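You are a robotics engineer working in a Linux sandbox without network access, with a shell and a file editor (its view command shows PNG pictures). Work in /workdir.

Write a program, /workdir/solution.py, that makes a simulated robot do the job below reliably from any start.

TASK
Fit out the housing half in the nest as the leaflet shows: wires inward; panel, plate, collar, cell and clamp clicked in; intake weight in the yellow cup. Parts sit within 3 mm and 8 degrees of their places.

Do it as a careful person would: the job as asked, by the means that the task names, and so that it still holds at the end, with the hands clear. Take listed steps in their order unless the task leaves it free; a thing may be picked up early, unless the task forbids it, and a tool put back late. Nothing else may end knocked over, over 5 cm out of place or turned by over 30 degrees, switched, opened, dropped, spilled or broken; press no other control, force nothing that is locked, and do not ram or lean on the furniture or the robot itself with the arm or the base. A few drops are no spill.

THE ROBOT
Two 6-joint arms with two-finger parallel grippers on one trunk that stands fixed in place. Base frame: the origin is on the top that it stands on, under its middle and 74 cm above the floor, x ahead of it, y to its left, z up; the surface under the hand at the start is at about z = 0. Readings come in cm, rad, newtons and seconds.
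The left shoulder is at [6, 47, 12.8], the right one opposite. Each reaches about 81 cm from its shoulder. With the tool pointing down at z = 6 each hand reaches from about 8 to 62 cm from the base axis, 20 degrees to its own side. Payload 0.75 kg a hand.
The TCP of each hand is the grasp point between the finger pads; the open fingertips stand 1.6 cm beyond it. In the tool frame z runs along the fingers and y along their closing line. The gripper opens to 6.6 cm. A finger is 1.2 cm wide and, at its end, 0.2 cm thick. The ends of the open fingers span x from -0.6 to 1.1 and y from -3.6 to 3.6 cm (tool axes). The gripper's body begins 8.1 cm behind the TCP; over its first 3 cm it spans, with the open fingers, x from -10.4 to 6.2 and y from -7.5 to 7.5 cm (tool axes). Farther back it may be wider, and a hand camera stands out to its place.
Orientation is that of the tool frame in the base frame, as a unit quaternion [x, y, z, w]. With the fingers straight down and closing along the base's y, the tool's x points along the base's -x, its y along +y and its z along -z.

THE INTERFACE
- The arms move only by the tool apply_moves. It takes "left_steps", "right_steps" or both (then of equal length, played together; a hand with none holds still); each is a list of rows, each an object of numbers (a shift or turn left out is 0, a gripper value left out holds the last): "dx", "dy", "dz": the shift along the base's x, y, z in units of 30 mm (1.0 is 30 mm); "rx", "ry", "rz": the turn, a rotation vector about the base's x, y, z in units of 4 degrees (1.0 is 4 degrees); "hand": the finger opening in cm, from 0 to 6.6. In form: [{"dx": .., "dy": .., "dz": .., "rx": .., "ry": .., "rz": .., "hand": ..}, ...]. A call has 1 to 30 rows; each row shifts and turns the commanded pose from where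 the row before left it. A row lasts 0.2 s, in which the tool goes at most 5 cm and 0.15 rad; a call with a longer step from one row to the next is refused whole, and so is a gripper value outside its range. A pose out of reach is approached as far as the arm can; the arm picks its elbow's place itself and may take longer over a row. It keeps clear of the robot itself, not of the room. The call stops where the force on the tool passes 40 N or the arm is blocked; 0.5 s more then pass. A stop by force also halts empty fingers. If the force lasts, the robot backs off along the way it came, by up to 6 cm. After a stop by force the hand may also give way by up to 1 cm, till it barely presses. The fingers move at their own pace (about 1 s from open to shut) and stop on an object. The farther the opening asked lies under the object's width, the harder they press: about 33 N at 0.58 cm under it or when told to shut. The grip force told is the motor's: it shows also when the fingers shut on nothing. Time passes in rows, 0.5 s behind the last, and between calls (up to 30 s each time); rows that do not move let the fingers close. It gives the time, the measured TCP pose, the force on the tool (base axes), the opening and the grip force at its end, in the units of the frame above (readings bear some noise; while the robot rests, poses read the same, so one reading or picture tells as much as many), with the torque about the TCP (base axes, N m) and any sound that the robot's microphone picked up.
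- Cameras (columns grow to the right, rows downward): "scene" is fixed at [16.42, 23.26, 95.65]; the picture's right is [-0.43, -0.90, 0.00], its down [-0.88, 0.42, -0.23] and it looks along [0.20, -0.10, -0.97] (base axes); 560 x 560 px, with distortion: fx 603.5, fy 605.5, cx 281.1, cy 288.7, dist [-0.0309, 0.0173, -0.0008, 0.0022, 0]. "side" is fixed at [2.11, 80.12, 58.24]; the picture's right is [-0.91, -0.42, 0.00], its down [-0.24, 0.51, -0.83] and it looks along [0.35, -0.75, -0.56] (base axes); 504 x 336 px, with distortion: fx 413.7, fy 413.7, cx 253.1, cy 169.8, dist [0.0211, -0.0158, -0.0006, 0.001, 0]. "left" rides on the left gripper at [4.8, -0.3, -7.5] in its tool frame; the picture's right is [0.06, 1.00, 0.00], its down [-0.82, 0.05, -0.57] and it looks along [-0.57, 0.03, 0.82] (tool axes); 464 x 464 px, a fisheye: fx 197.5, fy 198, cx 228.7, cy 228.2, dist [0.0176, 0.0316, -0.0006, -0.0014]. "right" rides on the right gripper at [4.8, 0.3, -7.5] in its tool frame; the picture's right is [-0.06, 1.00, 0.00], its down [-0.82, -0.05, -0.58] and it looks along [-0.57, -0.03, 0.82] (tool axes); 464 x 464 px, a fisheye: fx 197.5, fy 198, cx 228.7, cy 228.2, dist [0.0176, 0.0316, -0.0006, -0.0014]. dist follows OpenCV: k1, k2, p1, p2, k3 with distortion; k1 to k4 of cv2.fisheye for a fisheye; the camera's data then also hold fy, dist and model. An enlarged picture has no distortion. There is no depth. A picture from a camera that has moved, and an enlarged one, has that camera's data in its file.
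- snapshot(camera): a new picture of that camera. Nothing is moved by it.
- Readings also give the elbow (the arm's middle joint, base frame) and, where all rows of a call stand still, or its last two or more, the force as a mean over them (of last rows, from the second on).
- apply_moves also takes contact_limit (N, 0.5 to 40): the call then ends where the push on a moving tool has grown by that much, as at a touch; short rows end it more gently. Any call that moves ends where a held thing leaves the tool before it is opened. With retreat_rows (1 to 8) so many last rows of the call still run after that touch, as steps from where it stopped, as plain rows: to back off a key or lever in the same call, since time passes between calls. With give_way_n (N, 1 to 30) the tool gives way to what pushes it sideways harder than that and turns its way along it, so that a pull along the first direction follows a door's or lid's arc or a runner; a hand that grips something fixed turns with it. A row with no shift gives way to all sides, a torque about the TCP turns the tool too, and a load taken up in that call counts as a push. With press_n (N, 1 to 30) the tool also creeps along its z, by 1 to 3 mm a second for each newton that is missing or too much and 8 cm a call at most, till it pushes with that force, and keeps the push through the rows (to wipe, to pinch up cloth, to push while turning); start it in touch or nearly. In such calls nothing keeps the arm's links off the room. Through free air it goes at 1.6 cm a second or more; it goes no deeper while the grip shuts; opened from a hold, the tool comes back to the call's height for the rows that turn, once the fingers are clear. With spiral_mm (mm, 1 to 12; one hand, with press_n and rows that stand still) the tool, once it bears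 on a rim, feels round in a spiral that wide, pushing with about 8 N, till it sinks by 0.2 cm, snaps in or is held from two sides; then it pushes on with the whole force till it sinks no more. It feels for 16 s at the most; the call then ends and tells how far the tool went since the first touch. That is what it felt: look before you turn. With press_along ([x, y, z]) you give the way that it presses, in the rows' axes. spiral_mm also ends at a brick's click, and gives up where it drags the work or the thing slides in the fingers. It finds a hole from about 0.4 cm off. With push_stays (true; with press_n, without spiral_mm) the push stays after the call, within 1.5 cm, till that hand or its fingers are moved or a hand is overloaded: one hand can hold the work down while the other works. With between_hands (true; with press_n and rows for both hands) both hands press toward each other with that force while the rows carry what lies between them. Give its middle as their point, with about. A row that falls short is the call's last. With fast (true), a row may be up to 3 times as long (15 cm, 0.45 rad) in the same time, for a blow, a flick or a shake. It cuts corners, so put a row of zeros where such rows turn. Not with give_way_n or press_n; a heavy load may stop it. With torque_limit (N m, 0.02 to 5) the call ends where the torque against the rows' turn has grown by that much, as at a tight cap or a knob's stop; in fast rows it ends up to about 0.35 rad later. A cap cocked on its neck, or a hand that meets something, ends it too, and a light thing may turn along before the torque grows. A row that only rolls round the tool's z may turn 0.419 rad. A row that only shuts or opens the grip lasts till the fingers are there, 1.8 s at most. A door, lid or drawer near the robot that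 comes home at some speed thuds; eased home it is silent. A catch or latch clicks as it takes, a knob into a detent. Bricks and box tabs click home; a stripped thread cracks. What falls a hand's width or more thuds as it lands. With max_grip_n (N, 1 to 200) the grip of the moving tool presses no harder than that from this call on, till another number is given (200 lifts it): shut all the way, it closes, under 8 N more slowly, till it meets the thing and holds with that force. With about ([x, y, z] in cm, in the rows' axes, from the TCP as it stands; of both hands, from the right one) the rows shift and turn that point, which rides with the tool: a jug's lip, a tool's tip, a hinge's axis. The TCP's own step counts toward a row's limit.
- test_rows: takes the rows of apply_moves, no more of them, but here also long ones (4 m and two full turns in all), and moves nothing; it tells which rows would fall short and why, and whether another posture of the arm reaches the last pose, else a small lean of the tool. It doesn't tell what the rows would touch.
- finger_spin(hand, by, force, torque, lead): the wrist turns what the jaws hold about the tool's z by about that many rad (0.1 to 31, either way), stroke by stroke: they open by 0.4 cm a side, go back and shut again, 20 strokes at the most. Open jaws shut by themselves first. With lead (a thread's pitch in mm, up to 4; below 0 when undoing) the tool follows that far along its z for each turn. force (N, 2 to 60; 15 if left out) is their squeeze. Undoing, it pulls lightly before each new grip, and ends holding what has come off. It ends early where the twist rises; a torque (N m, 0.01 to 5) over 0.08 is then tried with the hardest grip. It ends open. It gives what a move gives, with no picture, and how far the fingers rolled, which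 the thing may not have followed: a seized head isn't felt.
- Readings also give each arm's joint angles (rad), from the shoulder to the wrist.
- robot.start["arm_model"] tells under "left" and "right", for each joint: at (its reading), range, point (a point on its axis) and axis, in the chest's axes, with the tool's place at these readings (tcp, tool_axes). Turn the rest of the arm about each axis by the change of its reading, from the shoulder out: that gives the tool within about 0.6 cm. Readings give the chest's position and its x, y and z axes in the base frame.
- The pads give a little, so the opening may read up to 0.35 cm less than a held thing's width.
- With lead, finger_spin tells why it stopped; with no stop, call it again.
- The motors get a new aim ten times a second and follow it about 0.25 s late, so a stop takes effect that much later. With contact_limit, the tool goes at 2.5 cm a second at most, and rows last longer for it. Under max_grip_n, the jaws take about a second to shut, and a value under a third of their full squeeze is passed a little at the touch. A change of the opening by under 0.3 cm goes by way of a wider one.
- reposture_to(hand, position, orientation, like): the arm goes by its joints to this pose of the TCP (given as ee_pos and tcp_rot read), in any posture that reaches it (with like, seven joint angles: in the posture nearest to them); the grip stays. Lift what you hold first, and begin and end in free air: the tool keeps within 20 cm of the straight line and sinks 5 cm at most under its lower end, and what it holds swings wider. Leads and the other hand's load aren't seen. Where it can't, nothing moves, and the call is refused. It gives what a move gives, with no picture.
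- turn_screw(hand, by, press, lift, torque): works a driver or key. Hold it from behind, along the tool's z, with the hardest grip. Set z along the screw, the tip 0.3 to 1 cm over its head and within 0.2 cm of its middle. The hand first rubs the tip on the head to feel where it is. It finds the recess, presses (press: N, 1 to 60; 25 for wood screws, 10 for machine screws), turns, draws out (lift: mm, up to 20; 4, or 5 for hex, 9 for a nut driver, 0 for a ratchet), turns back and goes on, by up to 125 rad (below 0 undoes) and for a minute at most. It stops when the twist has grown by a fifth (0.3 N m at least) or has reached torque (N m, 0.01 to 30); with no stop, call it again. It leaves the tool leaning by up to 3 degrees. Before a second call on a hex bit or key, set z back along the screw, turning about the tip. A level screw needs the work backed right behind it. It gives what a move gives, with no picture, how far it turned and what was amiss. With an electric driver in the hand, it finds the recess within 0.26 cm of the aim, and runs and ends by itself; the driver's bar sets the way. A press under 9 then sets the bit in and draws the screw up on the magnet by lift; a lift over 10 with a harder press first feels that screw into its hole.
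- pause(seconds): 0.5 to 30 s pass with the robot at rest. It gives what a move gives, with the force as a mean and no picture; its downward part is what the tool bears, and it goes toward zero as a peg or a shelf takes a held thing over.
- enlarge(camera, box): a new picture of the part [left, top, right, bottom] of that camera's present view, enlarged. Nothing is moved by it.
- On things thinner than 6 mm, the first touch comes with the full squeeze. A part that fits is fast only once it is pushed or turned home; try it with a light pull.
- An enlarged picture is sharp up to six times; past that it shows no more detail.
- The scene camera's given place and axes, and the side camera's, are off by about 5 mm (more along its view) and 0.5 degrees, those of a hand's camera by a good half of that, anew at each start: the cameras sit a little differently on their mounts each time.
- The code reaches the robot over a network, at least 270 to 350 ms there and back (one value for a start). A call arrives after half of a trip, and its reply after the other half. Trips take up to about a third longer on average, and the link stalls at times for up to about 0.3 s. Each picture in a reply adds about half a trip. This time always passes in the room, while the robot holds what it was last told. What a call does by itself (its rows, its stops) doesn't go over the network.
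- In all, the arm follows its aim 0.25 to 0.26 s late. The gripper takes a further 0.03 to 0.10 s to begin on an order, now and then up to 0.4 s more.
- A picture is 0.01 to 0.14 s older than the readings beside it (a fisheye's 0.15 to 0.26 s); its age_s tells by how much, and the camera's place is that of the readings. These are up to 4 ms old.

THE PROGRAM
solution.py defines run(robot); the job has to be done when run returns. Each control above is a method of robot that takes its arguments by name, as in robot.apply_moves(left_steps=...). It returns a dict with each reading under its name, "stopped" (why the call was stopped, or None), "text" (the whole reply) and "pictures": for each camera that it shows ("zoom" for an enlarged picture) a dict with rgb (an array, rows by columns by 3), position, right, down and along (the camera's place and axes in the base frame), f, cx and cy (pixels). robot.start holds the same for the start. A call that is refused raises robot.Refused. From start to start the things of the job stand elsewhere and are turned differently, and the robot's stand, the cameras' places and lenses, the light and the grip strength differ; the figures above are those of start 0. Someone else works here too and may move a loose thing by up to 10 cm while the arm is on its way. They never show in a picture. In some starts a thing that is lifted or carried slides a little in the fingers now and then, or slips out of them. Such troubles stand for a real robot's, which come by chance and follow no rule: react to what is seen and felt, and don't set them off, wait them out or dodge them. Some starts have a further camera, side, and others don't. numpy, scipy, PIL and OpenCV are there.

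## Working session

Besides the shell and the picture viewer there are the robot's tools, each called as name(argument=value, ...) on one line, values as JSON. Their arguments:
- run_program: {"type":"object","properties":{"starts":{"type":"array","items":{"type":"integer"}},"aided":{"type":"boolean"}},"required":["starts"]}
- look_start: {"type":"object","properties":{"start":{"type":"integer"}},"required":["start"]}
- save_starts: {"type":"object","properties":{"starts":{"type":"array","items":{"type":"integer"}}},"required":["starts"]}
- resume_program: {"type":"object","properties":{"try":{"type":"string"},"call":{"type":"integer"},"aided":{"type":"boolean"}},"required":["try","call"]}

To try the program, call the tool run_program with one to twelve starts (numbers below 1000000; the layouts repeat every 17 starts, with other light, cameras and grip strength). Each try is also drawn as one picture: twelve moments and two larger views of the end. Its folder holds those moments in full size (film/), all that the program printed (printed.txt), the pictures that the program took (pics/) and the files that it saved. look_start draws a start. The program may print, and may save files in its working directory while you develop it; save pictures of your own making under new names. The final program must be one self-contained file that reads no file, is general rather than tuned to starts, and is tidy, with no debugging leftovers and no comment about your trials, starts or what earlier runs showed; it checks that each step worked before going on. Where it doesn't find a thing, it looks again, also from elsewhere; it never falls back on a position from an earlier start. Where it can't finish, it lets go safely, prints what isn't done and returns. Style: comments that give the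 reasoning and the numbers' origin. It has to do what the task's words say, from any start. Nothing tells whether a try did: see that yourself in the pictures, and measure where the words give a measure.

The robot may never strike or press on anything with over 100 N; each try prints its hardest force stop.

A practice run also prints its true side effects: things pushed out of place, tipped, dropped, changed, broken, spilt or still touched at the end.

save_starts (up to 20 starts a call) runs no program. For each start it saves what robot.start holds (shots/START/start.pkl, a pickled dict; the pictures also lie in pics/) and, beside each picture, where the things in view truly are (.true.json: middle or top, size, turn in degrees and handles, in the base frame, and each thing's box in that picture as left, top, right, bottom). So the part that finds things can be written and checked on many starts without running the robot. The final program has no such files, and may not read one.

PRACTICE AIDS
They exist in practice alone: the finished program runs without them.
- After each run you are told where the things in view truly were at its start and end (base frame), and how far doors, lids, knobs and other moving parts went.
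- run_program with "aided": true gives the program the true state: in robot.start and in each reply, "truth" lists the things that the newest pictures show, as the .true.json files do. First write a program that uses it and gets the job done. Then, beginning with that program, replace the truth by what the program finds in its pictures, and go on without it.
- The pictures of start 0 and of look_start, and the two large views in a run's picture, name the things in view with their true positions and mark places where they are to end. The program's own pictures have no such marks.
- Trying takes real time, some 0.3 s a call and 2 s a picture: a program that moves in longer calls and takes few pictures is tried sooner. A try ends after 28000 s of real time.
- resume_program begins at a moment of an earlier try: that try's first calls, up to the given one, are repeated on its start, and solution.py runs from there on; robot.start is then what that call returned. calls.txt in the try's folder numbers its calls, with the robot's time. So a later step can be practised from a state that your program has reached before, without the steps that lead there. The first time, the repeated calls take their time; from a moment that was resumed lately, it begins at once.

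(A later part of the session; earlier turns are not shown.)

```bash
cd /workdir && cat src/a_geom.py src/b_vision.py
```

```text
from collections import Counter, namedtuple

import cv2
import numpy as np
from scipy.linalg import block_diag
from scipy.ndimage import gaussian_filter1d
from scipy.spatial import ConvexHull
from scipy.spatial.transform import Rotation


def unit(v):
    v = np.asarray(v, float)
    return v / (np.linalg.norm(v, axis=-1, keepdims=True) + 1e-12)


def frame(rotation=np.eye(3), place=(0, 0, 0)):
    pose = np.eye(4)
    pose[:3, :3], pose[:3, 3] = rotation, place
    return pose


def shift(x=0, y=0, z=0):
    return frame(place=(x, y, z))


def turn(axis, degrees):
    return frame(Rotation.from_euler(axis, degrees, degrees=True).as_matrix())


def inv(pose):
    return frame(pose[:3, :3].T, -pose[:3, :3].T @ pose[:3, 3])


def put(pose, points):
    return np.asarray(points, float) @ pose[:3, :3].T + pose[:3, 3]


def twist(v):
    return frame(Rotation.from_rotvec(v[3:]).as_matrix(), v[:3])


def untwist(pose):
    return np.r_[pose[:3, 3], Rotation.from_matrix(pose[:3, :3]).as_rotvec()]


def step_between(a, b):
    """Shift and turn (about a's own origin, in the outer axes) that bring pose a to pose b."""
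    return np.r_[b[:3, 3] - a[:3, 3], Rotation.from_matrix(b[:3, :3] @ a[:3, :3].T).as_rotvec()]


def stepped(pose, step):
    return frame(Rotation.from_rotvec(step[3:]).as_matrix() @ pose[:3, :3], pose[:3, 3] + step[:3])


def apart(a, b):
    """Distance (cm) and angle (degrees) between two poses."""
    step = step_between(a, b)
    return np.linalg.norm(step[:3]), np.degrees(np.linalg.norm(step[3:]))


def heading(pose):
    return np.degrees(np.arctan2(pose[1, 0], pose[0, 0]))


DOWN = turn('y', 180)


# ---------------------------------------------------------------- seeing
# A thing is found by laying the edges of its model over the pictures. Each edge names the mix of
# red, green and blue that is greater on its inner side than on its outer side.
# White is the least of the three; black must also stand out from the dark green mat.
TINTS = dict(blue=(-1, 0, 1), brown=(1, -.5, -.5), yellow=(0, 1, -1), purple=(0, -1, 1), dark=(-.5, -.5, 0),
             black=(.75, -2.25, .75))
Edges = namedtuple('Edges', 'points normals tints names')
# The things named may move together, by a twist in the frame `pivot` that has the covariance `spread`.
Freedom = namedtuple('Freedom', 'names pivot spread')
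Match = namedtuple('Match', 'poses shares counts moves spreads')


class View:
    """A picture with its lens and the pose of its camera."""

    def __init__(self, picture):
        self.rgb = picture['rgb']
        self.focal = np.array([picture['f'], picture.get('fy', picture['f'])])
        self.centre = np.array([picture['cx'], picture['cy']])
        self.dist = picture.get('dist')
        self.fisheye = picture.get('model') == 'fisheye'
        u, _, v = np.linalg.svd(np.column_stack([picture[k] for k in ('right', 'down', 'along')]))
        self.told = self.pose = frame(u @ v, picture['position'])
        self.channels = {}

    def channel(self, tint):
        if tint not in self.channels:
            rgb = self.rgb.astype(np.float32)
            self.channels[tint] = rgb.min(2) if tint == 'white' else rgb @ np.float32(TINTS[tint])
        return self.channels[tint]

    def project(self, points):
        seen, k = put(inv(self.pose), points), self.dist
        if self.fisheye:
            radius = np.hypot(seen[..., 0], seen[..., 1]) + 1e-9
            angle = np.arctan2(radius, seen[..., 2])
            flat = seen[..., :2] * (angle * np.polyval([*k[3::-1], 1], angle ** 2) / radius)[..., None]
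        else:
            flat = seen[..., :2] / np.maximum(seen[..., 2:], 1e-2)
            if k is not None:
                x, y = flat[..., 0], flat[..., 1]
                r2 = x * x + y * y
                gain = np.polyval([k[4], k[1], k[0], 1], r2)
                flat = np.stack([x * gain + 2 * k[2] * x * y + k[3] * (r2 + 2 * x * x),
                                 y * gain + 2 * k[3] * x * y + k[2] * (r2 + 2 * y * y)], -1)
        return flat * self.focal + self.centre

    def shows(self, pixels):
        inside = ((pixels > 4) & (pixels < np.array(self.rgb.shape[1::-1]) - 5)).all(-1)
        # A fisheye's picture is a disc that just fits the frame.
        return inside & (not self.fisheye or np.linalg.norm(pixels - self.centre, axis=-1) < .475 * len(self.rgb))

    def scale(self, points):
        """Pixels for a centimetre at these points."""
        return self.focal[0] / np.median(np.linalg.norm(np.atleast_2d(points) - self.pose[:3, 3], axis=1))


def sample(image, pixels):
    pixels = pixels.astype(np.float32)
    return cv2.remap(image, pixels[..., 0], pixels[..., 1], cv2.INTER_LINEAR, borderMode=cv2.BORDER_REPLICATE)


def along_path(path, spacing, least):
    """Evenly spread points on a path, and its direction at each."""
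    legs = np.diff(path, axis=0)
    run = np.r_[0, np.cumsum(np.linalg.norm(legs, axis=1))]
    count = max(int(run[-1] / spacing), least)
    at = (np.arange(count) + .5) * run[-1] / count
    leg = np.searchsorted(run, at) - 1
    ahead = unit(legs[leg])
    return path[leg] + ahead * (at - run[leg])[:, None], ahead


class Body:
    """A convex piece. With a tint, its outline is an edge where `keep` says so. It hides what is behind it
    (if it is hollow, only the edges of the nest)."""

    def __init__(self, corners, tint=None, keep=None, hollow=False):
        self.corners, self.tint, self.keep, self.hollow = np.asarray(corners, float), tint, keep, hollow
        self.planes = np.unique(ConvexHull(self.corners).equations.round(5), axis=0)
        self.middle = self.corners.mean(0)

    def edge(self, eye, spacing):
        rays = self.corners - eye
        ahead = unit(self.middle - eye)
        across = np.linalg.svd(ahead[None])[2][1:]
        flat = rays @ across.T / np.maximum(rays @ ahead, 1e-2)[:, None]
        rim = cv2.convexHull(np.float32(1000 * flat), returnPoints=False)[:, 0]
        points, tangent = along_path(self.corners[np.r_[rim, rim[0]]], spacing, 8)
        outward = unit(np.cross(tangent, points - eye))
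        outward *= np.sign(((points - self.middle) * outward).sum(1))[:, None]
        return points, tangent, outward, self.keep(points) if self.keep else np.ones(len(points), bool)

    def crossed(self, points, eye, margin, first):
        """Which lines of sight pass through the body, from `first` cm in front of their point on."""
        height = points @ self.planes[:, :3].T + self.planes[:, 3] - margin
        slope = unit(eye - points) @ self.planes[:, :3].T + 1e-9
        meet = -height / slope
        enter = np.where(slope < 0, meet, first).max(1)
        leave = np.where(slope > 0, meet, np.inf).min(1)
        return (enter < leave) & (enter < np.linalg.norm(eye - points, axis=1))


class Line:
    """The edge of a flat top that faces `up`, with the drop on its right. It counts only where it
    faces away from the eye: on the near side, top and flank have the same colour."""

    def __init__(self, corners, tint, up=(0, 0, 1)):
        self.corners, self.tint, self.up = np.asarray(corners, float), tint, up

    def edge(self, eye, spacing):
        points, tangent = along_path(self.corners, spacing, 2)
        side, sight = unit(np.cross(tangent, self.up)), unit(points - eye)
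        outward = unit(np.cross(tangent, sight))
        outward *= np.sign(((side + self.up) * outward).sum(1))[:, None]
        return points, tangent, outward, ((side * sight).sum(1) > -.03) & (sight @ self.up < 0)


class Ring:
    """The edge of a band round the y axis of a cylinder; the band ends toward +y or -y, as `way` says."""

    def __init__(self, corners, tint, way):
        self.corners, self.tint, self.way = np.vstack([corners, corners[:1]]), tint, way

    def edge(self, eye, spacing):
        points, tangent = along_path(self.corners, spacing, 8)
        facing = (unit(points * [1, 0, 1]) * unit(eye - points)).sum(1)
        return points, tangent, np.tile([0., self.way, 0], (len(points), 1)), facing > .3


def edges_of(view, poses, hiders, spacing):
    """The edges that a view should show of the things at these poses, about `spacing` pixels apart.
    `hiders` lists further (model, pose) that only stand in the way."""
    eye, found = view.pose[:3, 3], []
    for name, pose in poses.items():
        local_eye = put(inv(pose), eye)
        for piece in MODELS[name]:
            if piece.tint:
                distance = np.linalg.norm(piece.corners - local_eye, axis=1).mean()
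                points, tangent, outward, keep = piece.edge(local_eye, spacing * distance / view.focal[0])
                found.append((put(pose, points[keep]), tangent[keep] @ pose[:3, :3].T, outward[keep] @ pose[:3, :3].T,
                              *(np.full(keep.sum(), label) for label in (piece.tint, name, id(piece)))))
    found = [np.concatenate(column) for column in zip(*found)]
    # An edge seen nearly end-on has no clear direction in the picture.
    keep = view.shows(view.project(found[0])) & (np.abs((unit(found[0] - eye) * found[1]).sum(1)) < .97)
    points, tangent, outward, tints, names, owner = (column[keep] for column in found)
    pixels, keep = view.project(points), np.ones(len(points), bool)
    normals = unit((view.project(points + .01 * tangent) - pixels)[:, ::-1] * [1, -1])
    normals *= np.sign((normals * (view.project(points + .01 * outward) - pixels)).sum(1))[:, None]
    for name, model, pose in [(n, MODELS[n], p) for n, p in poses.items()] + [('', *hider) for hider in hiders]:
        local, local_eye, own = put(inv(pose), points), put(inv(pose), eye), names == name
        for body in model:
            if isinstance(body, Body):
                # Pieces of one colour melt into one outline, whichever is in front.
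                melts = own & (tints == body.tint)
                for which, margin, first in ((melts, -.01, -9), (own & ~melts, -.01, .1), (~own, .08, .3)):
                    which = which & keep & (names == 'nest' if body.hollow else owner != id(body))
                    if which.any():
                        keep[which] = ~body.crossed(local[which], local_eye, margin, first)
    return Edges(points[keep], normals[keep], tints[keep], names[keep])


def nearest_steps(view, edges, reach):
    """For each edge point, the best step in its tint within `reach` pixels across it, and a weight."""
    blur = max(1, reach / 6)
    across = np.arange(-reach - 3 * blur, reach + 3 * blur + .01, .5)
    pixels, normals = view.project(edges.points), edges.normals
    profile = np.zeros((len(pixels), len(across)), np.float32)
    for tint in set(edges.tints):
        own = edges.tints == tint
        line = pixels[own, None] + across[:, None] * normals[own, None]
        for aside in (-1.2, 0, 1.2):
            profile[own] += sample(view.channel(tint), line + aside * normals[own, None, ::-1] * [1, -1]) / 3
    fall = -2 * gaussian_filter1d(profile, 2 * blur, axis=1, order=1)
    before, here, after = fall[:, :-2], fall[:, 1:-1], fall[:, 2:]
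    peaks = (here > before) & (here >= after) & (np.abs(across[1:-1]) <= reach)
    score = np.where(peaks, here * np.exp(-.5 * (across[1:-1] / reach) ** 2), 0)
    best = np.arange(len(pixels)), score.argmax(1)
    curve = np.minimum(before[best] - 2 * here[best] + after[best], -1e-6)
    offset = across[1:-1][best[1]] + .5 * np.clip(.5 * (before[best] - after[best]) / curve, -1, 1)
    # The grain makes falls of up to about 2 grey levels a pixel.
    weight = np.clip((np.where(score[best] > 0, here[best], 0) * blur - 2) / 5, 0, 1)
    return pixels + normals * offset[:, None], weight


def search(view, poses, hiders, pivot, moves, grain):
    """The best of many moves (twists in the frame `pivot`, about `grain` cm apart) of these things, and its score."""
    width = max(1, grain * view.scale([pose[:3, 3] for pose in poses.values()]))
    edges = edges_of(view, poses, hiders, 1.5 * width)
    if len(edges.points) < 5:
        return np.zeros(6), 0
    turns = Rotation.from_rotvec(moves[:, 3:]).as_matrix()
    score, stride = np.zeros(len(moves)), len(edges.points) // 300 + 1
    for tint in set(edges.tints[::stride]):
        own = np.flatnonzero(edges.tints[::stride] == tint) * stride
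        image = cv2.GaussianBlur(view.channel(tint), (0, 0), .5 * width)
        local = put(inv(pivot), edges.points[own])
        pixels = view.project(put(pivot, local @ turns.transpose(0, 2, 1) + moves[:, None, :3]))
        aside = .8 * width * edges.normals[own]
        # Clipped, so that many fair edges count for more than a few glaring ones.
        score += np.clip(sample(image, pixels - aside) - sample(image, pixels + aside), -25, 25).sum(1)
    return moves[score.argmax()], score.max() * stride / len(edges.points)


def lattice(spans, steps):
    """All twists within +-spans, at these steps."""
    axes = [np.arange(-round(span / step), round(span / step) + 1) * step for span, step in zip(spans, steps)]
    return np.stack(np.meshgrid(*axes), -1).reshape(-1, 6)


def fit(views, poses, hiders, freedoms, reaches, moves=None):
    """Move the things, as their freedoms allow, till their edges lie on those of the views. `reaches` are the
    ever shorter distances (cm) at which edges are sought. A thing's share is that of its edges that agree."""
    def placed(moves):
        now = dict(poses)
        for (names, pivot, _), move in zip(freedoms, moves):
            now.update({name: pivot @ twist(move) @ inv(pivot) @ now[name] for name in names})
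        return now

    moves = np.zeros((len(freedoms), 6)) if moves is None else np.array(moves)
    stiffness = block_diag(*(np.linalg.inv(freedom.spread) for freedom in freedoms))
    for reach in reaches:
        then, marks = placed(moves), []
        for view in views:
            edges = edges_of(view, then, hiders, 4)
            if len(edges.points):
                scale = view.scale(edges.points)
                pixels = np.clip(reach * scale, 2, 30)
                marks.append((view, edges, scale, pixels, *nearest_steps(view, edges, pixels)))
        for _ in range(3):
            now, information, pull = placed(moves), stiffness.copy(), stiffness @ moves.ravel()
            agreeing, expected = Counter(), Counter()
            for view, edges, scale, pixels, hits, weight in marks:
                points = edges.points.copy()
                for name in poses:
                    points[edges.names == name] = put(now[name] @ inv(then[name]), points[edges.names == name])
                miss, *nudged = (((view.project(points + d) - hits) * edges.normals).sum(1) for d in 1e-3 * np.eye(4, 3, -1))
                rise = (np.transpose(nudged) - miss[:, None]) / 1e-3
                slope = np.hstack([part @ pivot[:3, :3] * np.isin(edges.names, list(names))[:, None]
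                                   for names, pivot, _ in freedoms for part in (rise, np.cross(points - pivot[:3, 3], rise))])
                # Edges are good to half a pixel, models to 0.2 mm; neighbours on an edge err together.
                noise = max(np.hypot(.5, .02 * scale), pixels / 3)
                trust = .3 * weight / (1 + (miss / noise) ** 2) ** 2 / noise ** 2
                information += slope.T * trust @ slope
                pull += slope.T @ (trust * miss)
                agreeing.update(edges.names[(weight > .2) & (np.abs(miss) < np.hypot(1, .05 * scale))])
                expected.update(edges.names)
            moves = moves - np.linalg.solve(information, pull).reshape(-1, 6)
    spread = np.linalg.inv(information)
    return Match(placed(moves), {name: agreeing[name] / max(expected[name], 1) for name in poses}, agreeing, moves,
                 [spread[i:i + 6, i:i + 6] for i in range(0, len(spread), 6)])


def fit_one(views, name, pose, hiders, spread, reaches):
    """One thing's pose and share; the spread is in its own frame."""
    match = fit(views, {name: pose}, hiders, [Freedom([name], pose, spread)], reaches)
    return match.poses[name], match.shares[name]


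def spread_of(cm, degrees):
    return np.diag(np.r_[np.broadcast_to(cm, 3), np.radians(np.broadcast_to(degrees, 3))] ** 2)


def spots(view, tint, shape, height, area, cell, turns, most):
    """The likeliest level poses, best first, of a flat shape that stands out in a tint at this height.
    `shape` lists polygons, each with 1 (solid) or 0 (a hole); `area` is (x0, x1, y0, y1)."""
    xs, ys = np.arange(area[0], area[1], cell), np.arange(area[2], area[3], cell)
    plan = np.stack(np.broadcast_arrays(xs[None], ys[:, None], height), -1)
    pixels = view.project(plan)
    blurred = cv2.GaussianBlur(view.channel(tint), (0, 0), .4 * cell * view.scale(plan[len(ys) // 2, len(xs) // 2]))
    image = sample(blurred, pixels)
    half = int(max(np.linalg.norm(polygon, axis=1).max() for polygon, _ in shape) / cell) + 5
    best, best_turn = np.full(image.shape, -np.inf), np.zeros(image.shape)
    for degrees in turns:
        mask = np.zeros((2 * half + 1,) * 2, np.uint8)
        for polygon, solid in shape:
            cv2.fillPoly(mask, [np.int32(16 * (np.array(polygon) @ turn('z', degrees)[:2, :2].T / cell + half))], solid, shift=4)
        band = cv2.dilate(mask, np.ones((7, 7), np.uint8)) - mask
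        inner, outer = (cv2.filter2D(image, -1, np.float32(part / part.sum())) for part in (mask, band))
        # Contrast over the unevenness within and around: a stray bright thing then scores low.
        uneven = sum(cv2.filter2D(image ** 2, -1, np.float32(part / part.sum())) for part in (mask, band)) - inner ** 2 - outer ** 2
        score = (inner - outer) / np.sqrt(np.maximum(uneven, 0) + 25)
        best_turn[score > best], best = degrees, np.maximum(score, best)
    best[~view.shows(pixels)] = -np.inf
    found = []
    for _ in range(most):
        row, column = np.unravel_index(best.argmax(), best.shape)
        found.append(shift(xs[column], ys[row], height) @ turn('z', best_turn[row, column]))
        best[np.hypot(xs - xs[column], (ys - ys[row])[:, None]) < .5 * half * cell] = -np.inf
    return found
```

```bash
cd /workdir && cat src/c_models.py src/d_arm.py
```

```text
# ---------------------------------------------------------------- the things
# All sizes are in cm, measured in close-up pictures. The nest's frame has its origin on the axis of
# the seated housing's barrel, at the height of its rim; y runs along the barrel toward the panel's
# slot and x away from the handle. Each part's own frame is turned like the nest's once it is seated.
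TABLE, BOARD = -3, -2


def box(x0, x1, y0, y1, z0, z1):
    return np.array([[x, y, z] for x in (x0, x1) for y in (y0, y1) for z in (z0, z1)], float)


def rings(axis, *levels, middle=(0, 0, 0), count=24):
    """Circles round an axis, one for each (place on the axis, radius)."""
    angle = np.arange(count) * 2 * np.pi / count
    circles = [np.column_stack([np.full(count, at), r * np.cos(angle), r * np.sin(angle)]) for at, r in levels]
    return np.roll(np.vstack(circles), axis, 1) + middle


def oval(y, wide, high, angles=np.arange(48) * 7.5):
    """The barrel's cross-section, a superellipse of power 2.5."""
    c, s = np.cos(np.radians(angles)), np.sin(np.radians(angles))
    r = (np.abs(c) ** 2.5 + np.abs(s) ** 2.5) ** -.4
    return np.column_stack([wide * r * c, np.full(len(r), y), high * r * s])


def rounded(corners, radii):
    """A polygon with its corners rounded."""
    corners, path = np.array(corners, float), []
    for i, (corner, radius) in enumerate(zip(corners, radii)):
        a, b = unit(corners[i - 1] - corner), unit(corners[(i + 1) % len(corners)] - corner)
        half = np.arccos(a @ b) / 2
        centre = corner + unit(a + b) * radius / np.sin(half)
        first, last = (corner + way * radius / np.tan(half) - centre for way in (a, b))
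        path += [centre + radius * unit((1 - t) * first + t * last) for t in np.linspace(0, 1, 8 if radius else 1)]
    return path


def wall(path, top=0., thick=.19):
    """Both edges of a thin wall's top."""
    line = np.column_stack([path, np.full(len(path), top)])
    legs = unit(np.diff(line, axis=0))
    aside = np.cross(unit(np.vstack([legs[:1], legs[1:] + legs[:-1], legs[-1:]])), [0, 0, thick / 2])
    return [Line(line + aside, 'white'), Line((line - aside)[::-1], 'white')]


def nest_model():
    # The blue stops are chamfered toward the housing: each has a foot and a narrower top.
    stops = [((3.2, 4.2, 4, 7), (.3, 0, 0, 0)), ((3.2, 4.2, -8, -5), (.3, 0, 0, 0)),
             ((-1.18, 1.18, 10.1, 11.16), (0, 0, .3, 0)), ((-1.18, 1.18, -11.16, -10.11), (0, 0, 0, -.3)),
             ((-4.18, -3.19, -3.58, -1.24), (0, -.3, 0, 0)), ((-16.08, -15.06, 4, 8), (0, -.3, 0, 0))]
    model = [Body(np.vstack([box(*foot, BOARD, -1.07), box(*np.add(foot, chamfer), -1, -.54)]), 'blue')
             for foot, chamfer in stops]
    model += [Body(box(*pad, BOARD, -1.48), 'blue') for pad in ((-5.96, -4.61, 6.44, 8.75), (-14.65, -13.71, 2.62, 8.77))]
    model += [Body(box(*side, BOARD, -1.16), 'yellow', lambda p: p[:, 1] < -12.6)
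              for side in ((-7.61, -7.24, -15.76, -12.4), (-4.73, -4.36, -15.76, -12.4), (-7.61, -4.36, -15.76, -15.39))]
    model += [Body(box(-7.55, -4.42, -15.7, -12.3, BOARD, -1.7), 'yellow', lambda p: p[:, 1] > 0)]
    model += [Body(rings(2, (BOARD, .36), (-1.72, .36), middle=(x, y, 0), count=12), 'white')
              for x in (-15.2, 3.31, 18.23) for y in (-15.81, 11.2)]
    tray = [Line([[x, y, BOARD] for x in xs], 'black') for xs, y in (((4.5, 19), -16.76), ((19, 4.5), 12.17))]
    return model + tray + [Line([[x, y, BOARD] for x, y in BOARD_RIM + BOARD_RIM[:1]], 'brown')]


def housing_model():
    model = [Line([[3.276, -1.2, 0], [3.276, 7.96, 0]], 'white')]
    for x, y0, y1 in ((3.01, -10, -1.4), (3.01, 8.16, 9.6), (-3.01, -10, -7.3), (-3.01, -4.3, .1)):
        model += wall([[x, y0], [x, y1]])
    for x in (-2.92, 2.92):                                                             # the rim's four ends
        model += [Line([[x + .17, 10.28, 0], [x - .17, 10.28, 0]], 'white'), Line([[x - .17, -10, 0], [x + .17, -10, 0]], 'white')]
    model += wall(HANDLE) + wall(HANDLE_HOLE + HANDLE_HOLE[:1])
    for side in (-1, 1):
        model += wall([[side * 1.43, -2.17], [side * 1.43, 4.52]], -.29, .12)           # the pump's box
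        model += wall([[-3.4, -5.72 + side * 1.31], [-1.85, -5.72 + side * 1.31]], 0, .1)  # the collar's seat
    model += wall([[-12.68, 6.1], [-12.68, 9.1]], -.4, .1) + wall([[-7.1, 5.9], [-7.1, 8.8]], -.4, .1)
    model += wall([[-12.6, 7.14], [-7.2, 7.14]], -.625, .1)                             # the cell's pocket
    for y in (-9.929, -9.124, 9.024, 9.9):                                              # the ribs of both slots
        arc = oval(y, 2.8, 1.52, np.arange(202, 340, 7.5))
        model += [Line(arc - [0, .06, 0], 'white'), Line((arc + [0, .06, 0])[::-1], 'white')]
    holes = ((2.396, 8.625), (-2.39, 8.625), (2.242, -.32), (2.288, -8.5), (-2.297, -8.5), (-3.79, 7.177),
             (-3.596, 1.187), (-14.08, 8.273), (-13.782, 2.178))
    model += [Body(rings(2, (-.2, .097), (-.19, .097), middle=(x, y, 0), count=10), 'dark') for x, y in holes]
    shell = (np.vstack([oval(y, 3.1, 2, np.arange(180, 361, 15)) for y in (-10, 9.9)]),
             box(-15, -3, 5.8, 9.5, -1.6, 0), box(-13, -3, .4, 2.2, -1.2, 0), box(-15, -13.3, 2, 6, -1.4, 0))
    return model + [Body(corners, hollow=True) for corners in shell]


def finger_model(side):
    """A finger of the shut gripper in the tool's frame: its wedge, and the linkage behind it, which only hides."""
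    wedge = ((1.6, (.1, 1.1), (.01, .16)), (-3, (-.61, 2.04), (.01, 2.09)))
    linkage = ((-3, (-1, 2.1), (.1, 2.2)), (-3.5, (-1, 2.1), (0, 3.1)), (-8, (-1, 2.2), (0, 3)))
    return [Body([[x, side * y, z] for z, xs, ys in levels for x in xs for y in ys], tint, lambda p: p[:, 2] > -.8)
            for levels, tint in ((wedge, 'dark'), (linkage, None))]


BOARD_RIM = [(4.24, -16.76), (4.24, 12.17), (-16.12, 12.17), (-16.12, -16.76)]
HANDLE = rounded([[-3.2, 8.82], [-14.894, 9.583], [-14.894, 1.06], [-3.2, .322]], [0, .41, 2.72, 0])
HANDLE_HOLE = rounded([[-4.209, 1.799], [-4.209, 5.658], [-13.562, 6.064], [-13.562, 2.203]], [1.23, 1.45, 1.14, 2.08])
MODELS = dict(
    nest=nest_model(),
    housing=housing_model(),
    finger=finger_model(1),
    thumb=finger_model(-1),
    palm=[Body(box(-10.4, 2, -7.5, 7.5, -11, -7.4))],
    cell=[Body(rings(0, (-2.52, .62), (-2.42, .715), (2.42, .715), (2.52, .62)), 'purple')],
    # The motor's steel mirrors what is round it, so only the white head and its black seal have sure edges.
    pump=[Body(rings(1, (-1.83, 1), (-1.6, 1.23), (4.1, 1.23)), 'white', lambda p: p[:, 1] < 1),
          Ring(rings(1, (-1.03, 1.25)), 'dark', -1), Ring(rings(1, (-.86, 1.25)), 'dark', 1)],
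    collar=[Body(rings(0, (-.85, 1.226), (.61, 1.226)), 'white'), Body(rings(0, (.61, 1.358), (.86, 1.358)), 'white')],
    clamp=[Body(np.vstack([box(-1.8, 1.8, -.8, .8, -.9, 1.45), box(-1.65, 1.65, -.8, .8, 1, 1.6)]), 'black',
                lambda p: p[:, 2] > -.85)],
    weight=[Body(rings(1, *[(.72 * np.sin(a), .72 * np.cos(a)) for a in np.linspace(-1.4, 1.4, 9)], count=16), 'white'),
            Body(rings(1, (.5, .33), (1.45, .3), count=12), 'white', lambda p: p[:, 1] < 1.4)],
    panel=[Body(np.vstack([oval(y, 2.82, 1.71) for y in (-.285, .285)]), 'white', lambda p: p[:, 2] > -1)],
    plate=[Body(np.vstack([oval(y, 2.82, 1.71) for y in (-.233, .233)]), 'white', lambda p: p[:, 2] > -1)])
# The tray is screwed on beside the nest; its cradles hold the wired parts like this.
CRADLES = dict(cell=shift(6.21, 3.79, -.51) @ turn('z', -90), pump=shift(11.2), collar=shift(8.76, -5.8),
               weight=shift(5.19, -14.125, -1.255), panel=shift(11.24, 9.455, -.03), plate=shift(11.2, -9.49))
# The places that the leaflet shows, in the housing's frame (the weight's is in the nest's).
PLACES = dict(housing=shift(), cell=shift(-9.9, 8.2, -.5), pump=shift(), collar=shift(-2.44, -5.76), clamp=shift(0, 1.3),
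              weight=shift(-6, -14.1, -1.27), panel=shift(0, 9.46), plate=shift(0, -9.52))
# Outlines from above, to spot things in a wide picture.
def rectangle(x0, x1, y0, y1):
    return [(x0, y0), (x1, y0), (x1, y1), (x0, y1)]


SHAPES = dict(nest=('brown', [(BOARD_RIM, 1)]),
              housing=('white', [(rectangle(-3.1, 3.1, -10, 9.9), 1), (HANDLE, 1), (HANDLE_HOLE, 0)]),
              clamp=('black', [(rectangle(-1.8, 1.8, -.8, .8), 1)]))


# ---------------------------------------------------------------- moving
class Trouble(Exception):
    """A step did not work out."""


JOINTS = [0, 1, 3, 4, 5, 6]  # the readings list seven angles; the third is a dummy
# Half the dead band that friction gives each joint (rad), from slow sweeps to and fro. A wobble of
# this size that dies away leaves every joint in the middle of its band, where it no longer creeps.
PLAY = np.array([4, 16, -18, 6, 9, 4]) * 1e-3
# How stiff each joint is (N m / rad), from the lag of the joints against the force while pressing.
STIFFNESS = np.array([150, 265, 230, 20, 37, 10])


class Arm:
    """One arm. Its readings are some degrees off, so it keeps an estimate of that error (an offset for
    each joint and one for the tool) that every look improves; all poses here are in the nest's frame."""

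    def __init__(self, robot, side):
        self.robot, self.side = robot, side
        self.model = robot.start['arm_model'][side]
        self.chest_axes = np.transpose(robot.start['chest axes'])
        self.note(robot.start)
        self.aim = self.read.copy()
        # How far the tool rests from its command, and the variance of that in units of one landing's scatter.
        self.sag, self.sag_doubt = np.zeros(6), 9.
        self.told_mount = inv(self.read) @ View(robot.start['pictures'][side]).told
        self.mount = self.told_mount
        self.base = np.eye(4)
        self.error = np.zeros(12)
        self.doubt = np.diag(np.r_[np.radians([1, 1.5, 1.5, 3, 3, 3]), .6, .6, .6, np.radians([1, 1, 1])] ** 2)
        self.held = None                   # the name of the thing in the hand
        self.gripped = self.in_hand = None  # its pose in the tool's frame: as taken, and as last seen

    def note(self, reply):
        own = {key[len(self.side) + 1:]: value for key, value in reply.items() if key.startswith(self.side)}
        self.read = frame(Rotation.from_quat(own['tcp_rot']).as_matrix(), own['ee_pos'])
        self.angles = np.array(own['joint angles'])[JOINTS]
        self.gap, self.force = own['finger_gap'], np.array(own['ft_force'])

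    def chain(self, angles):
        """The tool's pose (up to a fixed shift) and its Jacobian at these joint angles."""
        pose, axes = frame(self.chest_axes), []
        for joint, angle in zip(JOINTS, angles):
            axis, point = unit(self.model['axis'][joint]), np.array(self.model['point'][joint])
            axes.append((pose[:3, :3] @ axis, put(pose, point)))
            pose = pose @ shift(*point) @ twist(np.r_[0, 0, 0, axis * (angle - self.model['at'][joint])]) @ shift(*-point)
        tool = pose @ frame(np.transpose(self.model['tool_axes']), self.model['tcp'])
        return tool, np.array([np.r_[np.cross(axis, tool[:3, 3] - point), axis] for axis, point in axes]).T

    def effect(self, angles):
        """How the twelve errors move the tool."""
        return np.hstack([self.chain(angles)[1], np.eye(6)])

    @property
    def pose(self):
        return self.base @ stepped(self.read, self.effect(self.angles) @ self.error)

    def is_at(self, pose, within):
        step = step_between(self.pose @ TIP, pose @ TIP)
        return np.linalg.norm(step * [1, 1, .5, 3, 3, 3]) < within

    def finger_poses(self, tool):
        return dict(finger=tool @ shift(y=self.gap / 2), thumb=tool @ shift(y=-self.gap / 2))

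    def hiders(self):
        parts = dict(self.finger_poses(self.pose), palm=self.pose)
        return [(MODELS[name], pose) for name, pose in parts.items()]

    def aim_for(self, pose):
        """The command that brings the tool truly to this pose, and the arm's Jacobian there."""
        angles, offset = self.angles, step_between(self.chain(self.angles)[0], self.read)
        for _ in range(40):
            reading = stepped(inv(self.base) @ pose, -self.effect(angles) @ self.error)
            tool, jacobian = self.chain(angles)
            step = np.linalg.solve(jacobian, step_between(stepped(tool, offset), reading))
            angles = angles + step / max(1, np.abs(step).max() / .2)
            if np.abs(step).max() < 1e-4:
                break
        return stepped(reading, self.sag), jacobian

    def learn(self, pose, spread):
        """A Kalman step: the tool was seen at this pose, with this covariance (base axes, prior included)."""
        effect = self.effect(self.angles)
        prior = effect @ self.doubt @ effect.T
        gain = self.doubt @ effect.T @ np.linalg.inv(prior)
        self.doubt = self.doubt - gain @ (prior - spread) @ gain.T
        for _ in range(2):
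            self.error = self.error + gain @ step_between(inv(self.base) @ self.pose, inv(self.base) @ pose)

    def rows(self, aims, gap):
        steps = [step_between(a, b) for a, b in zip([self.aim] + aims, aims)]
        rows = [dict(zip(('dx', 'dy', 'dz', 'rx', 'ry', 'rz'), [*step[:3] / 3, *np.degrees(step[3:]) / 4])) for step in steps]
        if gap is not None:
            rows[0]['hand'] = float(np.clip(gap, 0, 6.6))
        return rows

    def move(self, *goals, **options):
        move({self: goals}, **options)

    def press(self, goal, newtons, rows=10):
        """Push straight down toward a pose with about this force. The soft arm would skid outward under it,
        so the command leads by as much as the joints will give. Tells whether something snapped."""
        aim, jacobian = self.aim_for(goal)
        step = step_between(self.aim, stepped(aim, jacobian @ (jacobian[2] * -newtons / 100 / STIFFNESS)))
        aims = [stepped(self.aim, step * (row + 1) / rows + play(jacobian) * .6 * (-1) ** (row // 2)) for row in range(rows)]
        ease = [stepped(self.aim, step), stepped(self.aim, step), stepped(aim, step_between(aim, stepped(self.aim, step)) / 2), aim]
        return 'snap' in drive({self: aims + ease})['text']

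    def fingers(self, gap, **options):
        drive({self: [self.aim] * 2}, gap, **options)

    def picture(self, box=None):
        """A view of the hand's camera; it also tells where the tool was read at that moment."""
        view = take(self.robot, self.side, box)
        self.read = view.told @ inv(self.told_mount)
        view.pose = self.pose @ self.mount
        return view


def play(jacobian):
    """The tool's step that takes every joint to the edge of its dead band. The bands grow with the load,
    that is with how far the arm is stretched out (the shoulder's lever, in cm)."""
    return jacobian @ PLAY * np.clip((abs(jacobian[2, 1]) / 52) ** 1.5, .85, 1.35)


def drive(routes, gap=None, **options):
    """Command one arm or both through their poses, one a row."""
    lead = next(iter(routes))
    for first in range(0, len(routes[lead]), 30):
        steps = {arm.side + '_steps': arm.rows(aims[first:first + 30], gap) for arm, aims in routes.items()}
        reply = lead.robot.apply_moves(**steps, **options)
        cut_short = reply['stopped'] or 'out of reach' in reply['text'] and 'a pose is out of reach'
        for arm, aims in routes.items():
            before = arm.read
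            arm.note(reply)
            arm.aim = stepped(arm.read, arm.sag) if cut_short else aims[:first + 30][-1]
            # The error drifts as the arm moves: about 1 mm and 0.2 degrees in 3 cm.
            cm, degrees = apart(before, arm.read)
            arm.sag_doubt += (cm / 5) ** 2 + (degrees / 15) ** 2 + .03
            arm.doubt[6:, 6:] += spread_of(np.sqrt(.003 + .004 * cm + .001 * degrees), np.sqrt(.03 + .01 * cm + .004 * degrees))
        if cut_short:
            raise Trouble(cut_short)
    return reply


def move(goals, speed=10, wobble=0., **options):
    """Bring each arm straight from goal to goal at `speed` cm/s; with `wobble`, shake the friction out at the end."""
    routes = {arm: [arm.aim] for arm in goals}
    for leg in zip(*goals.values()):
        aimed = {arm: arm.aim_for(goal) for arm, goal in zip(goals, leg)}
        steps = {arm: step_between(routes[arm][-1], aim) for arm, (aim, _) in aimed.items()}
        # A row may turn 0.15 rad; at the top speed of 15 cm/s, counting 22 cm for a radian keeps it under that.
        rows = int(max(max(np.linalg.norm(step[:3]), 22 * np.linalg.norm(step[3:])) for step in steps.values()) / (.2 * speed)) + 1
        for arm, step in steps.items():
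            routes[arm] += [stepped(routes[arm][-1], step * (row + 1) / rows) for row in range(rows)]
    if wobble:
        for arm, (aim, jacobian) in aimed.items():
            routes[arm] += [stepped(aim, play(jacobian) * wobble * size) for size in np.repeat(np.linspace(1, 0, 9) * (-1) ** np.arange(9), 2)]
    drive({arm: aims[1:] for arm, aims in routes.items()}, **options)
    if wobble:
        for arm in goals:
            gain = arm.sag_doubt / (arm.sag_doubt + 1)
            arm.sag, arm.sag_doubt = arm.sag + gain * (step_between(arm.read, arm.aim) - arm.sag), gain


def settle(goals, within=.15):
    """Let each arm come to rest at its pose in free air, `within` cm sideways and twice that in height.
    A landing scatters by about 0.8 mm, so it may take several."""
    for wobble in (1.3, 1.2, 1.1, 1.1, 1.2, 1.1, 1.1, 1.1):
        if goals:
            move({arm: [goal] for arm, goal in goals.items()}, speed=4, wobble=wobble)
            goals = {arm: goal for arm, goal in goals.items() if not arm.is_at(goal, within)}


def take(robot, camera, box=None):
    if box is None:
        return View(robot.snapshot(camera=camera)['pictures'][camera])
    return View(robot.enlarge(camera=camera, box=box)['pictures']['zoom'])


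def box_round(view, point, radius):
    """The square of a view that shows this much (cm) round a point; past six times, enlarging adds nothing."""
    size = np.array(view.rgb.shape[1::-1])
    half = int(np.clip(radius * view.scale(point), size.min() / 12, size.min() / 3))
    middle = np.clip(view.project(point), half, size - half).astype(int)
    return [int(v) for v in (*middle - half, *middle + half)]


# The middle of the fingertips' ends in the tool's frame.
TIP = shift(.3, 0, 1.6)


def hand(x, y, z, yaw=0, lean=0):
    """The tool's pose with the fingertips at this point, pointing down. With no yaw they close along y and the
    camera is on the -x side; `lean` tips them toward the camera, which then looks more steeply down."""
    return shift(x, y, z) @ turn('z', yaw) @ turn('y', lean) @ DOWN @ inv(TIP)
```

```bash
cd /workdir && cat src/e_look.py
```

```text
# ---------------------------------------------------------------- looking
BENCH = (-30, 25, -35, 50)


def levelled(pose, height):
    return shift(*pose[:2, 3], height) @ turn('z', heading(pose))


class Bench:
    """What is known of the things, and the ways to find out more."""

    def __init__(self, robot):
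        self.robot = robot
        self.left, self.right = self.arms = Arm(robot, 'left'), Arm(robot, 'right')
        self.poses = {}      # where each resting thing was last seen
        self.heights = {}    # of those that are known to lie level
        self.inside = set()  # the parts that are fast in the housing
        self.last = {}       # where things were before they went out of sight

    def find_nest(self):
        view = take(self.robot, 'scene')
        spot = spots(view, *SHAPES['nest'], 1, (5, 60, -45, 60), .5, range(0, 180, 5), 1)[0] @ shift(z=-BOARD)
        ways = spot, spot @ shift(*2 * np.mean(BOARD_RIM, 0)) @ turn('z', 180)
        seen, share = max((fit_one([view], 'nest', pose, [], spread_of([1, 1, .7], [.5, .5, 3]), (1.2, .6, .3, .2))
                           for pose in ways), key=lambda result: result[1])
        if share < .6:
            raise Trouble('the nest is not in sight')
        # What tilts the nest or lifts it off the table is the camera's own error.
        self.scene_pose = inv(seen) @ view.told
        ray = unit(seen[:3, 3] - view.told[:3, 3])
        place = seen[:3, 3] + ray * (-TABLE - seen[2, 3]) / ray[2]
        self.left.base = self.right.base = inv(shift(*place) @ turn('z', heading(seen)))
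        self.poses = dict(nest=np.eye(4), **CRADLES)
        self.heights = {name: pose[2, 3] for name, pose in CRADLES.items()}

    def scene(self, point=None, radius=0):
        """The scene camera's view; with a point, the part round it, enlarged."""
        if point is None:
            self.wide = view = take(self.robot, 'scene')
        else:
            view = take(self.robot, 'scene', box_round(self.wide, point, radius))
        view.pose = self.scene_pose
        return view

    def find_housing(self):
        view = self.scene()
        pose = spots(view, *SHAPES['housing'], -1.5, BENCH, .4, range(0, 360, 5), 1)[0] @ shift(z=.5)
        self.poses['housing'], share = fit_one([view], 'housing', pose, [], spread_of([1, 1, .4], [1, 2, 3]), (.6, .3, .2))
        if share < .45:
            del self.poses['housing']
            raise Trouble('the housing is not in sight')

    def find_clamp(self):
        """Black on dark green is faint from afar, so the likeliest spots are each enlarged."""
        for spot in spots(self.scene(), *SHAPES['clamp'], TABLE + 2.5, BENCH, .2, range(-90, 90, 10), 8):
            view = self.scene(spot[:3, 3], 4)
            pose, share = fit_one([view], 'clamp', levelled(spot, TABLE + .9), [], spread_of([.4, .4, .03], [.3, .3, 8]), (.5, .3, .15, .1))
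            # The purple cell lacks green too, but is not dark.
            if share > .7 and np.ptp(sample(view.rgb, view.project(put(pose, [[[0, 0, 1.6]]]))).astype(int)) < 30:
                self.poses['clamp'], self.heights['clamp'] = pose, TABLE + .9
                return
        raise Trouble('the clamp is not in sight')

    def find(self, name):
        if name == 'housing':
            return self.find_housing()
        if name == 'clamp':
            return self.find_clamp()
        self.scene()
        self.scene(self.last[name][:3, 3], 8)
        self.poses[name] = CRADLES[name]

    def resting(self):
        """The poses of all that rests, with the parts that are fast in the housing."""
        inside = self.inside if 'housing' in self.poses else ()
        return {**self.poses, **{name: self.poses['housing'] @ PLACES[name] for name in inside}}

    def look(self, arm, focus=None, trusting=False):
        """Take pictures from the hand, and learn from them where the hand and the housing are. The thing in
        `focus` is enlarged and measured too. Returns the share of each thing's edges that agree."""
        doubt, views = arm.doubt.copy(), [arm.picture()]
        shares = self.locate(arm, views, 'housing' if arm.held == 'housing' else None)
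        if focus and focus != 'housing':
            pose = arm.pose @ arm.in_hand if focus == arm.held else self.poses[focus]
            views.append(arm.picture(box_round(views[0], pose[:3, 3], 4)))
            arm.doubt = doubt
            shares = self.locate(arm, views, focus, trusting)
        return shares

    def freedom(self, arm, name, pose, trusting):
        """How a thing may have moved since it was last seen, and the moves to try if it has gone farther."""
        if name == arm.held:
            # Between flat pads a thing can only slide along them and turn about their closing line.
            # The round cell and collar show no turn about it, which is their own axis.
            tilt = dict(cell=0, collar=0, housing=3).get(name, 1)
            spread = spread_of([.15, .04, .08], [1, tilt + .01, 1.5]) * (.05 if trusting else 4 if name == 'housing' else 1)
            return Freedom([name], arm.pose @ TIP, spread), lattice([.9, 0, .9, 0, .42 * bool(tilt), 0], [.15, 1, .3, 1, .07, 1])
        # The housing is light and has play in the nest, so it may always have slid a little.
        cm, degrees, names = (.15, 1, [name, *self.inside]) if name == 'housing' else (.25, 4, [name])
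        spread = spread_of([cm, cm, .03], [.3, .3, degrees]) if name in self.heights else spread_of(.3, 2 * degrees)
        return Freedom(names, pose, spread), lattice([1.5, 1.5, 0, 0, 0, .07 * degrees], [.15, .15, 1, 1, 1, .018 * degrees])

    def locate(self, arm, views, focus, trusting=False):
        tool, resting = arm.pose, self.resting()
        carried = {other.held: other.pose @ other.gripped for other in self.arms if other.held}
        poses = {**resting, **{name: pose for name, pose in carried.items() if name == focus}}
        hiders = self.left.hiders() + self.right.hiders() + [(MODELS[name], carried[name]) for name in set(carried) - {focus}]
        for view in views:
            view.pose = tool @ arm.mount
        loose = {name: self.freedom(arm, name, poses[name], trusting) for name in ('housing', focus) if name in poses}
        effect = arm.effect(arm.angles)
        prior = effect @ arm.doubt @ effect.T
        # An error of the hand shows as a move of all that rests, the other way.
        pivot = frame(arm.base[:3, :3], tool[:3, 3])
        freedoms = [freedom for freedom, _ in loose.values()] + [Freedom(list(resting), pivot, prior)]
        moves = np.zeros((len(freedoms), 6))
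        if len(views) > 1:
            match = fit(views, poses, hiders, freedoms, (.4, .25, .12, .07))
        else:
            # Any such error looks much like a turn of the camera, so only turns are tried: by all edges,
            # then by each thing's alone, in case another has moved.
            span, eye = np.clip(3 * np.sqrt(np.trace(prior[3:, 3:]) / 3) + .02, .05, .16), views[0].pose
            turns = lattice([0, 0, 0, span, span, .6 * span], [1, 1, 1, .016, .016, .03])
            matches = []
            for guides in (resting, *({name: pose} for name, pose in self.poses.items())):
                turned, _ = search(views[0], guides, hiders, eye, turns, .35)
                moves[-1] = untwist(inv(pivot) @ eye @ twist(turned) @ inv(eye) @ pivot)
                matches.append(fit(views, poses, hiders, freedoms, (.7, .45, .3, .15, .1), moves))
                if matches[-1].shares['nest'] > .65:
                    break
            match = max(matches, key=lambda match: match.counts.total())
        for index, (name, (freedom, farther)) in enumerate(loose.items()):
            if match.shares[name] < .6 and name == (focus or 'housing') and not trusting:
                moved = match.poses[name] @ inv(poses[name]) @ freedom.pivot
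                far, _ = search(views[-1], {name: match.poses[name]}, hiders, moved, farther, .2)
                moves = match.moves.copy()
                moves[index] = untwist(twist(moves[index]) @ twist(far))
                wider = [*freedoms[:index], freedom._replace(spread=freedom.spread + np.diag(moves[index] ** 2)), *freedoms[index + 1:]]
                match = max(match, fit(views, poses, hiders, wider, (.3, .2, .12, .07), moves), key=lambda match: match.counts.total())
        back = inv(match.poses['nest'])
        arm.learn(back @ tool, match.spreads[-1])
        for name in loose:
            if name == arm.held:
                arm.in_hand = inv(tool) @ match.poses[name]
                # Small differences are the fit's own errors, and must not add up from look to look.
                if name == 'housing' or (np.array(apart(arm.in_hand, arm.gripped)) > [.3, 5]).any():
                    arm.gripped = arm.in_hand
            else:
                pose = back @ match.poses[name]
                self.poses[name] = levelled(pose, self.heights[name]) if name in self.heights else pose
        return match.shares

    def calibrate(self, arm):
        """The camera sits some 3 mm off its told place. The black fingers over the brown board show by how much."""
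        for gap in (6.6, 3):
            arm.fingers(gap)
            view = arm.picture()
            view.pose = arm.mount
            view = arm.picture(box_round(view, TIP[:3, 3], 4.8))
            view.pose = pivot = arm.mount
            fingers = arm.finger_poses(np.eye(4))
            start, _ = search(view, fingers, [], pivot, lattice([.8, .8, .9, 0, 0, 0], [.1, .1, .3, 1, 1, 1]), .12)
            match = fit([view], fingers, [], [Freedom(fingers, pivot, spread_of(.5, .05))], (.25, .12, .06, .04), [start])
            if min(match.shares.values()) > .6:
                arm.mount = pivot @ inv(twist(match.moves[0]))
                return
        raise Trouble('the fingers are not in sight')
```

```bash
cd /workdir && cat src/f_job.py
```

```text
# ---------------------------------------------------------------- the job
# Beside its own shoulder each hand is out of the scene camera's way (base frame).
PARKS = dict(left=hand(16, 64, 28, yaw=-40), right=hand(22, -32, 28))
GRIPS = dict(housing=hand(-7.5, 1.27, -1.1, -2.8), cell=hand(0, -.3, .35, 90), pump=hand(0, 2.2, -.35, 90, 25),
             collar=hand(0, .2, .6, -90, 25), clamp=hand(0, .2, .5, -90, 25), weight=hand(0, 2.3, -.3, -90),
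             panel=hand(.4, 0, 1.25, 180, 25), plate=hand(.4, 0, 1.25, 180, 25))
PALE = 'collar', 'panel', 'plate'
WIDTHS = dict(housing=1.5, cell=5.04, pump=2.42, collar=1.7, clamp=3.6, weight=.6, panel=.57, plate=.47)


def grips(arm, name):
    """The pads give, so the opening may read up to 0.35 cm under the thing's width."""
    return max(WIDTHS[name] - .45, .15) < arm.gap < WIDTHS[name] + .35


class Job(Bench):
    def park(self, arm):
        if apart(arm.read, PARKS[arm.side])[0] > 5:
            if arm.pose[2, 3] < 9:
                arm.move(shift(z=9 - arm.pose[2, 3]) @ arm.pose, speed=6)
            arm.move(arm.base @ PARKS[arm.side], speed=15)

    def begin(self):
        self.park(self.right)
        self.park(self.left)
        self.find_nest()
        self.find_housing()
        for arm, y in ((self.right, -9), (self.left, -3)):
            arm.move(hand(-9, 2 * y + 15 * (arm is self.left), 20), hand(-9, y, 6.5), speed=15, wobble=1.3)
            self.calibrate(arm)
            self.look(arm)
            if arm is self.right:
                self.park(arm)
        self.left.move(shift(z=5) @ self.left.pose)

    def see(self, arm, name):
        # Over the white housing a white part in the hand shows too few edges to be measured anew.
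        trusting = name == arm.held and name in PALE and (arm.pose @ TIP)[0, 3] < 5
        if self.look(arm, name, trusting)[name] < .45 and not trusting:
            if name != arm.held:
                self.forget(name)
            raise Trouble(f'the {name} is not where it should be')

    def forget(self, name):
        self.heights.pop(name, None)
        self.last[name] = self.poses.pop(name)

    def pick(self, arm, name, heights=(2.2,), opening=1.4):
        def over(height):
            return shift(z=height) @ self.poses[name] @ GRIPS[name]

        arm.move(over(heights[0]) @ shift(z=-3), over(heights[0]), wobble=1.3, gap=WIDTHS[name] + opening)
        for height in heights[1:]:
            self.see(arm, name)
            settle({arm: over(height)}, .25)
        self.see(arm, name)
        if not arm.is_at(over(heights[-1]), .4):
            settle({arm: over(heights[-1])}, .25)
            self.see(arm, name)
        settle({arm: over(0)}, .15)
        arm.fingers(0)
        # The pads centre the thing and square it up; along them it stays where it was.
        offset = untwist(inv(arm.pose @ TIP) @ over(0) @ TIP) * [1, 0, 1, 0, 1, 0]
        self.forget(name)
        arm.held = name
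        arm.gripped = arm.in_hand = TIP @ twist(offset) @ inv(GRIPS[name] @ TIP)
        if not grips(arm, name):
            raise Trouble(f'the fingers missed the {name}')

    def let_go(self, arm, wider=.8):
        self.last[arm.held], arm.held = arm.pose @ arm.in_hand, None
        arm.fingers(arm.gap + wider)

    def place(self, name):
        return PLACES[name] if name in ('housing', 'weight') else self.poses['housing'] @ PLACES[name]

    def over(self, arm, height):
        """The tool's pose that has the held thing so high over its place."""
        # The collar's flange has to pass the inner end of its seat, so it gets 1 mm of room on that side.
        return shift(.1 * (arm.held == 'collar'), 0, height) @ self.place(arm.held) @ inv(arm.in_hand)

    def carry(self, arms, clear, end):
        """Lift what the arms hold to the height `clear` over its place, bring it there and lower it to `end`."""
        move({arm: [shift(z=max(self.over(arm, clear)[2, 3] - arm.pose[2, 3], 0)) @ arm.pose] for arm in arms}, speed=5)
        move({arm: [self.over(arm, clear), self.over(arm, end)] for arm in arms}, speed=6, wobble=1.3)

    def bring(self, arms, heights, within=.1):
        for height in heights:
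            for arm in arms:
                self.see(arm, arm.held)
            settle({arm: self.over(arm, height) for arm in arms}, within if height == heights[-1] else .2)

    def click(self, arm):
        name = arm.held
        if not any(arm.press(self.over(arm, 0), newtons) for newtons in (9, 14)):
            raise Trouble(f'the {name} did not click in')
        self.let_go(arm)
        self.inside.add(name)
        arm.move(shift(z=5) @ arm.pose, speed=5)

    def fetch(self, arm, name, *how):
        if arm.held != name:
            if name not in self.poses:
                self.park(arm)
                self.find(name)
            self.pick(arm, name, *how)

    def housing_off(self):
        """How far (cm) the housing's corners are from their places, sideways and upward."""
        corners = np.array([(0, -10, 0), (0, 10, 0), (-13, 8, 0)])
        off = put(self.poses['housing'], corners) - corners
        return np.linalg.norm(off[:, :2], axis=1).max(), off[:, 2].max()

    def housing_sits(self, within):
        """A look from where the left hand is, which leaves the housing's height open."""
        self.heights.pop('housing', None)
        self.see(self.left, 'housing')
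        aside, up = self.housing_off()
        if aside > within or up > .35:
            return False
        self.poses['housing'], self.heights['housing'] = levelled(self.poses['housing'], 0), 0
        return True

    def seat_housing(self, within=.5):
        arm = self.left
        near = 'housing' in self.poses and self.housing_off()[0] < 1.5
        self.fetch(arm, 'housing', (4, 2.5) if near else (8, 2.5), 2.5)
        if near:
            self.carry([arm], .6, .4)
            self.bring([arm], (.3,))
        else:
            self.carry([arm], 4.5, 3)
            self.bring([arm], (2.2, 1.5), .15)
        arm.move(self.over(arm, 0), speed=3, wobble=1)
        self.let_go(arm, 2)
        self.poses['housing'] = self.last['housing']
        arm.move(shift(z=6) @ arm.pose, speed=6)
        if not self.housing_sits(within):
            raise Trouble('the housing does not sit in the nest')

    def keep_housing(self, within=.5):
        """A push can drive the light housing up the stops' chamfers; it is then set back."""
        if self.left.held == 'housing' or 'housing' not in self.poses or not self.housing_sits(within):
            self.seat_housing(within)

    def true_housing(self):
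        self.keep_housing(.22)

    def seat(self, name, clear, heights, *how):
        arm = self.left
        self.fetch(arm, name, *how)
        self.carry([arm], clear, heights[0])
        self.bring([arm], heights[1:])
        self.click(arm)

    def seat_cell(self):
        self.seat('cell', 4, (2.5, 1.6, .8))

    def seat_collar(self):
        left, right = self.arms
        self.fetch(left, 'pump')
        if not right.held:
            right.move(shift(0, -14, 11) @ CRADLES['collar'] @ GRIPS['collar'], speed=15)
        self.fetch(right, 'collar')
        if 'weight' in self.poses:
            self.forget('weight')
        self.carry(self.arms, 5, 2.8)
        self.bring(self.arms, (1.8, .9))
        self.click(right)
        right.move(shift(0, -10, 8) @ right.pose)
        self.park(right)

    def seat_pump(self):
        arm = self.left
        self.fetch(arm, 'pump')
        self.bring([arm], (.6,))
        self.let_go(arm)
        self.poses['pump'], self.heights['pump'] = self.place('pump'), 0
        arm.move(shift(z=4) @ arm.pose, speed=4)
        self.see(arm, 'pump')
        cm, degrees = apart(self.poses['pump'], self.place('pump'))
        if cm > .28 or degrees > 5:
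            raise Trouble('the pump does not lie in its box')
        self.forget('pump')
        self.inside.add('pump')

    def seat_clamp(self):
        self.seat('clamp', 6, (3.2, 2.2, 1), (6, 2.5))

    def seat_weight(self):
        arm = self.left
        self.poses['weight'], self.heights['weight'] = PLACES['weight'], PLACES['weight'][2, 3]
        arm.move(shift(z=2) @ arm.pose, shift(z=4) @ PLACES['weight'] @ GRIPS['weight'], wobble=1.3, gap=4)
        self.see(arm, 'weight')

    def seat_panel(self):
        self.seat('panel', 3.5, (2, 1, .5))

    def seat_plate(self):
        self.seat('plate', 3.5, (2, 1, .5))

    def recover(self):
        for arm in self.arms:
            if arm.held:
                arm.fingers(0)
                if not grips(arm, arm.held):
                    self.let_go(arm, WIDTHS[arm.held] + .8)
            if not arm.held and arm.pose[2, 3] < 9:
                arm.move(shift(z=5) @ arm.pose, speed=5)


STEPS = (Job.begin, Job.seat_housing, Job.seat_cell, Job.keep_housing, Job.seat_collar, Job.seat_pump, Job.keep_housing,
         Job.seat_clamp, Job.keep_housing, Job.seat_weight, Job.seat_panel, Job.keep_housing, Job.seat_plate, Job.true_housing)


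def attempt(job, step):
    for again in range(ATTEMPTS):
        try:
            if again:
                job.recover()
            step(job)
            return True
        except Trouble as trouble:
            print(step.__name__, trouble)
    return False


ATTEMPTS = 4


def run(robot):
    job = Job(robot)
    for step in STEPS:
        if not attempt(job, step):
            return
```

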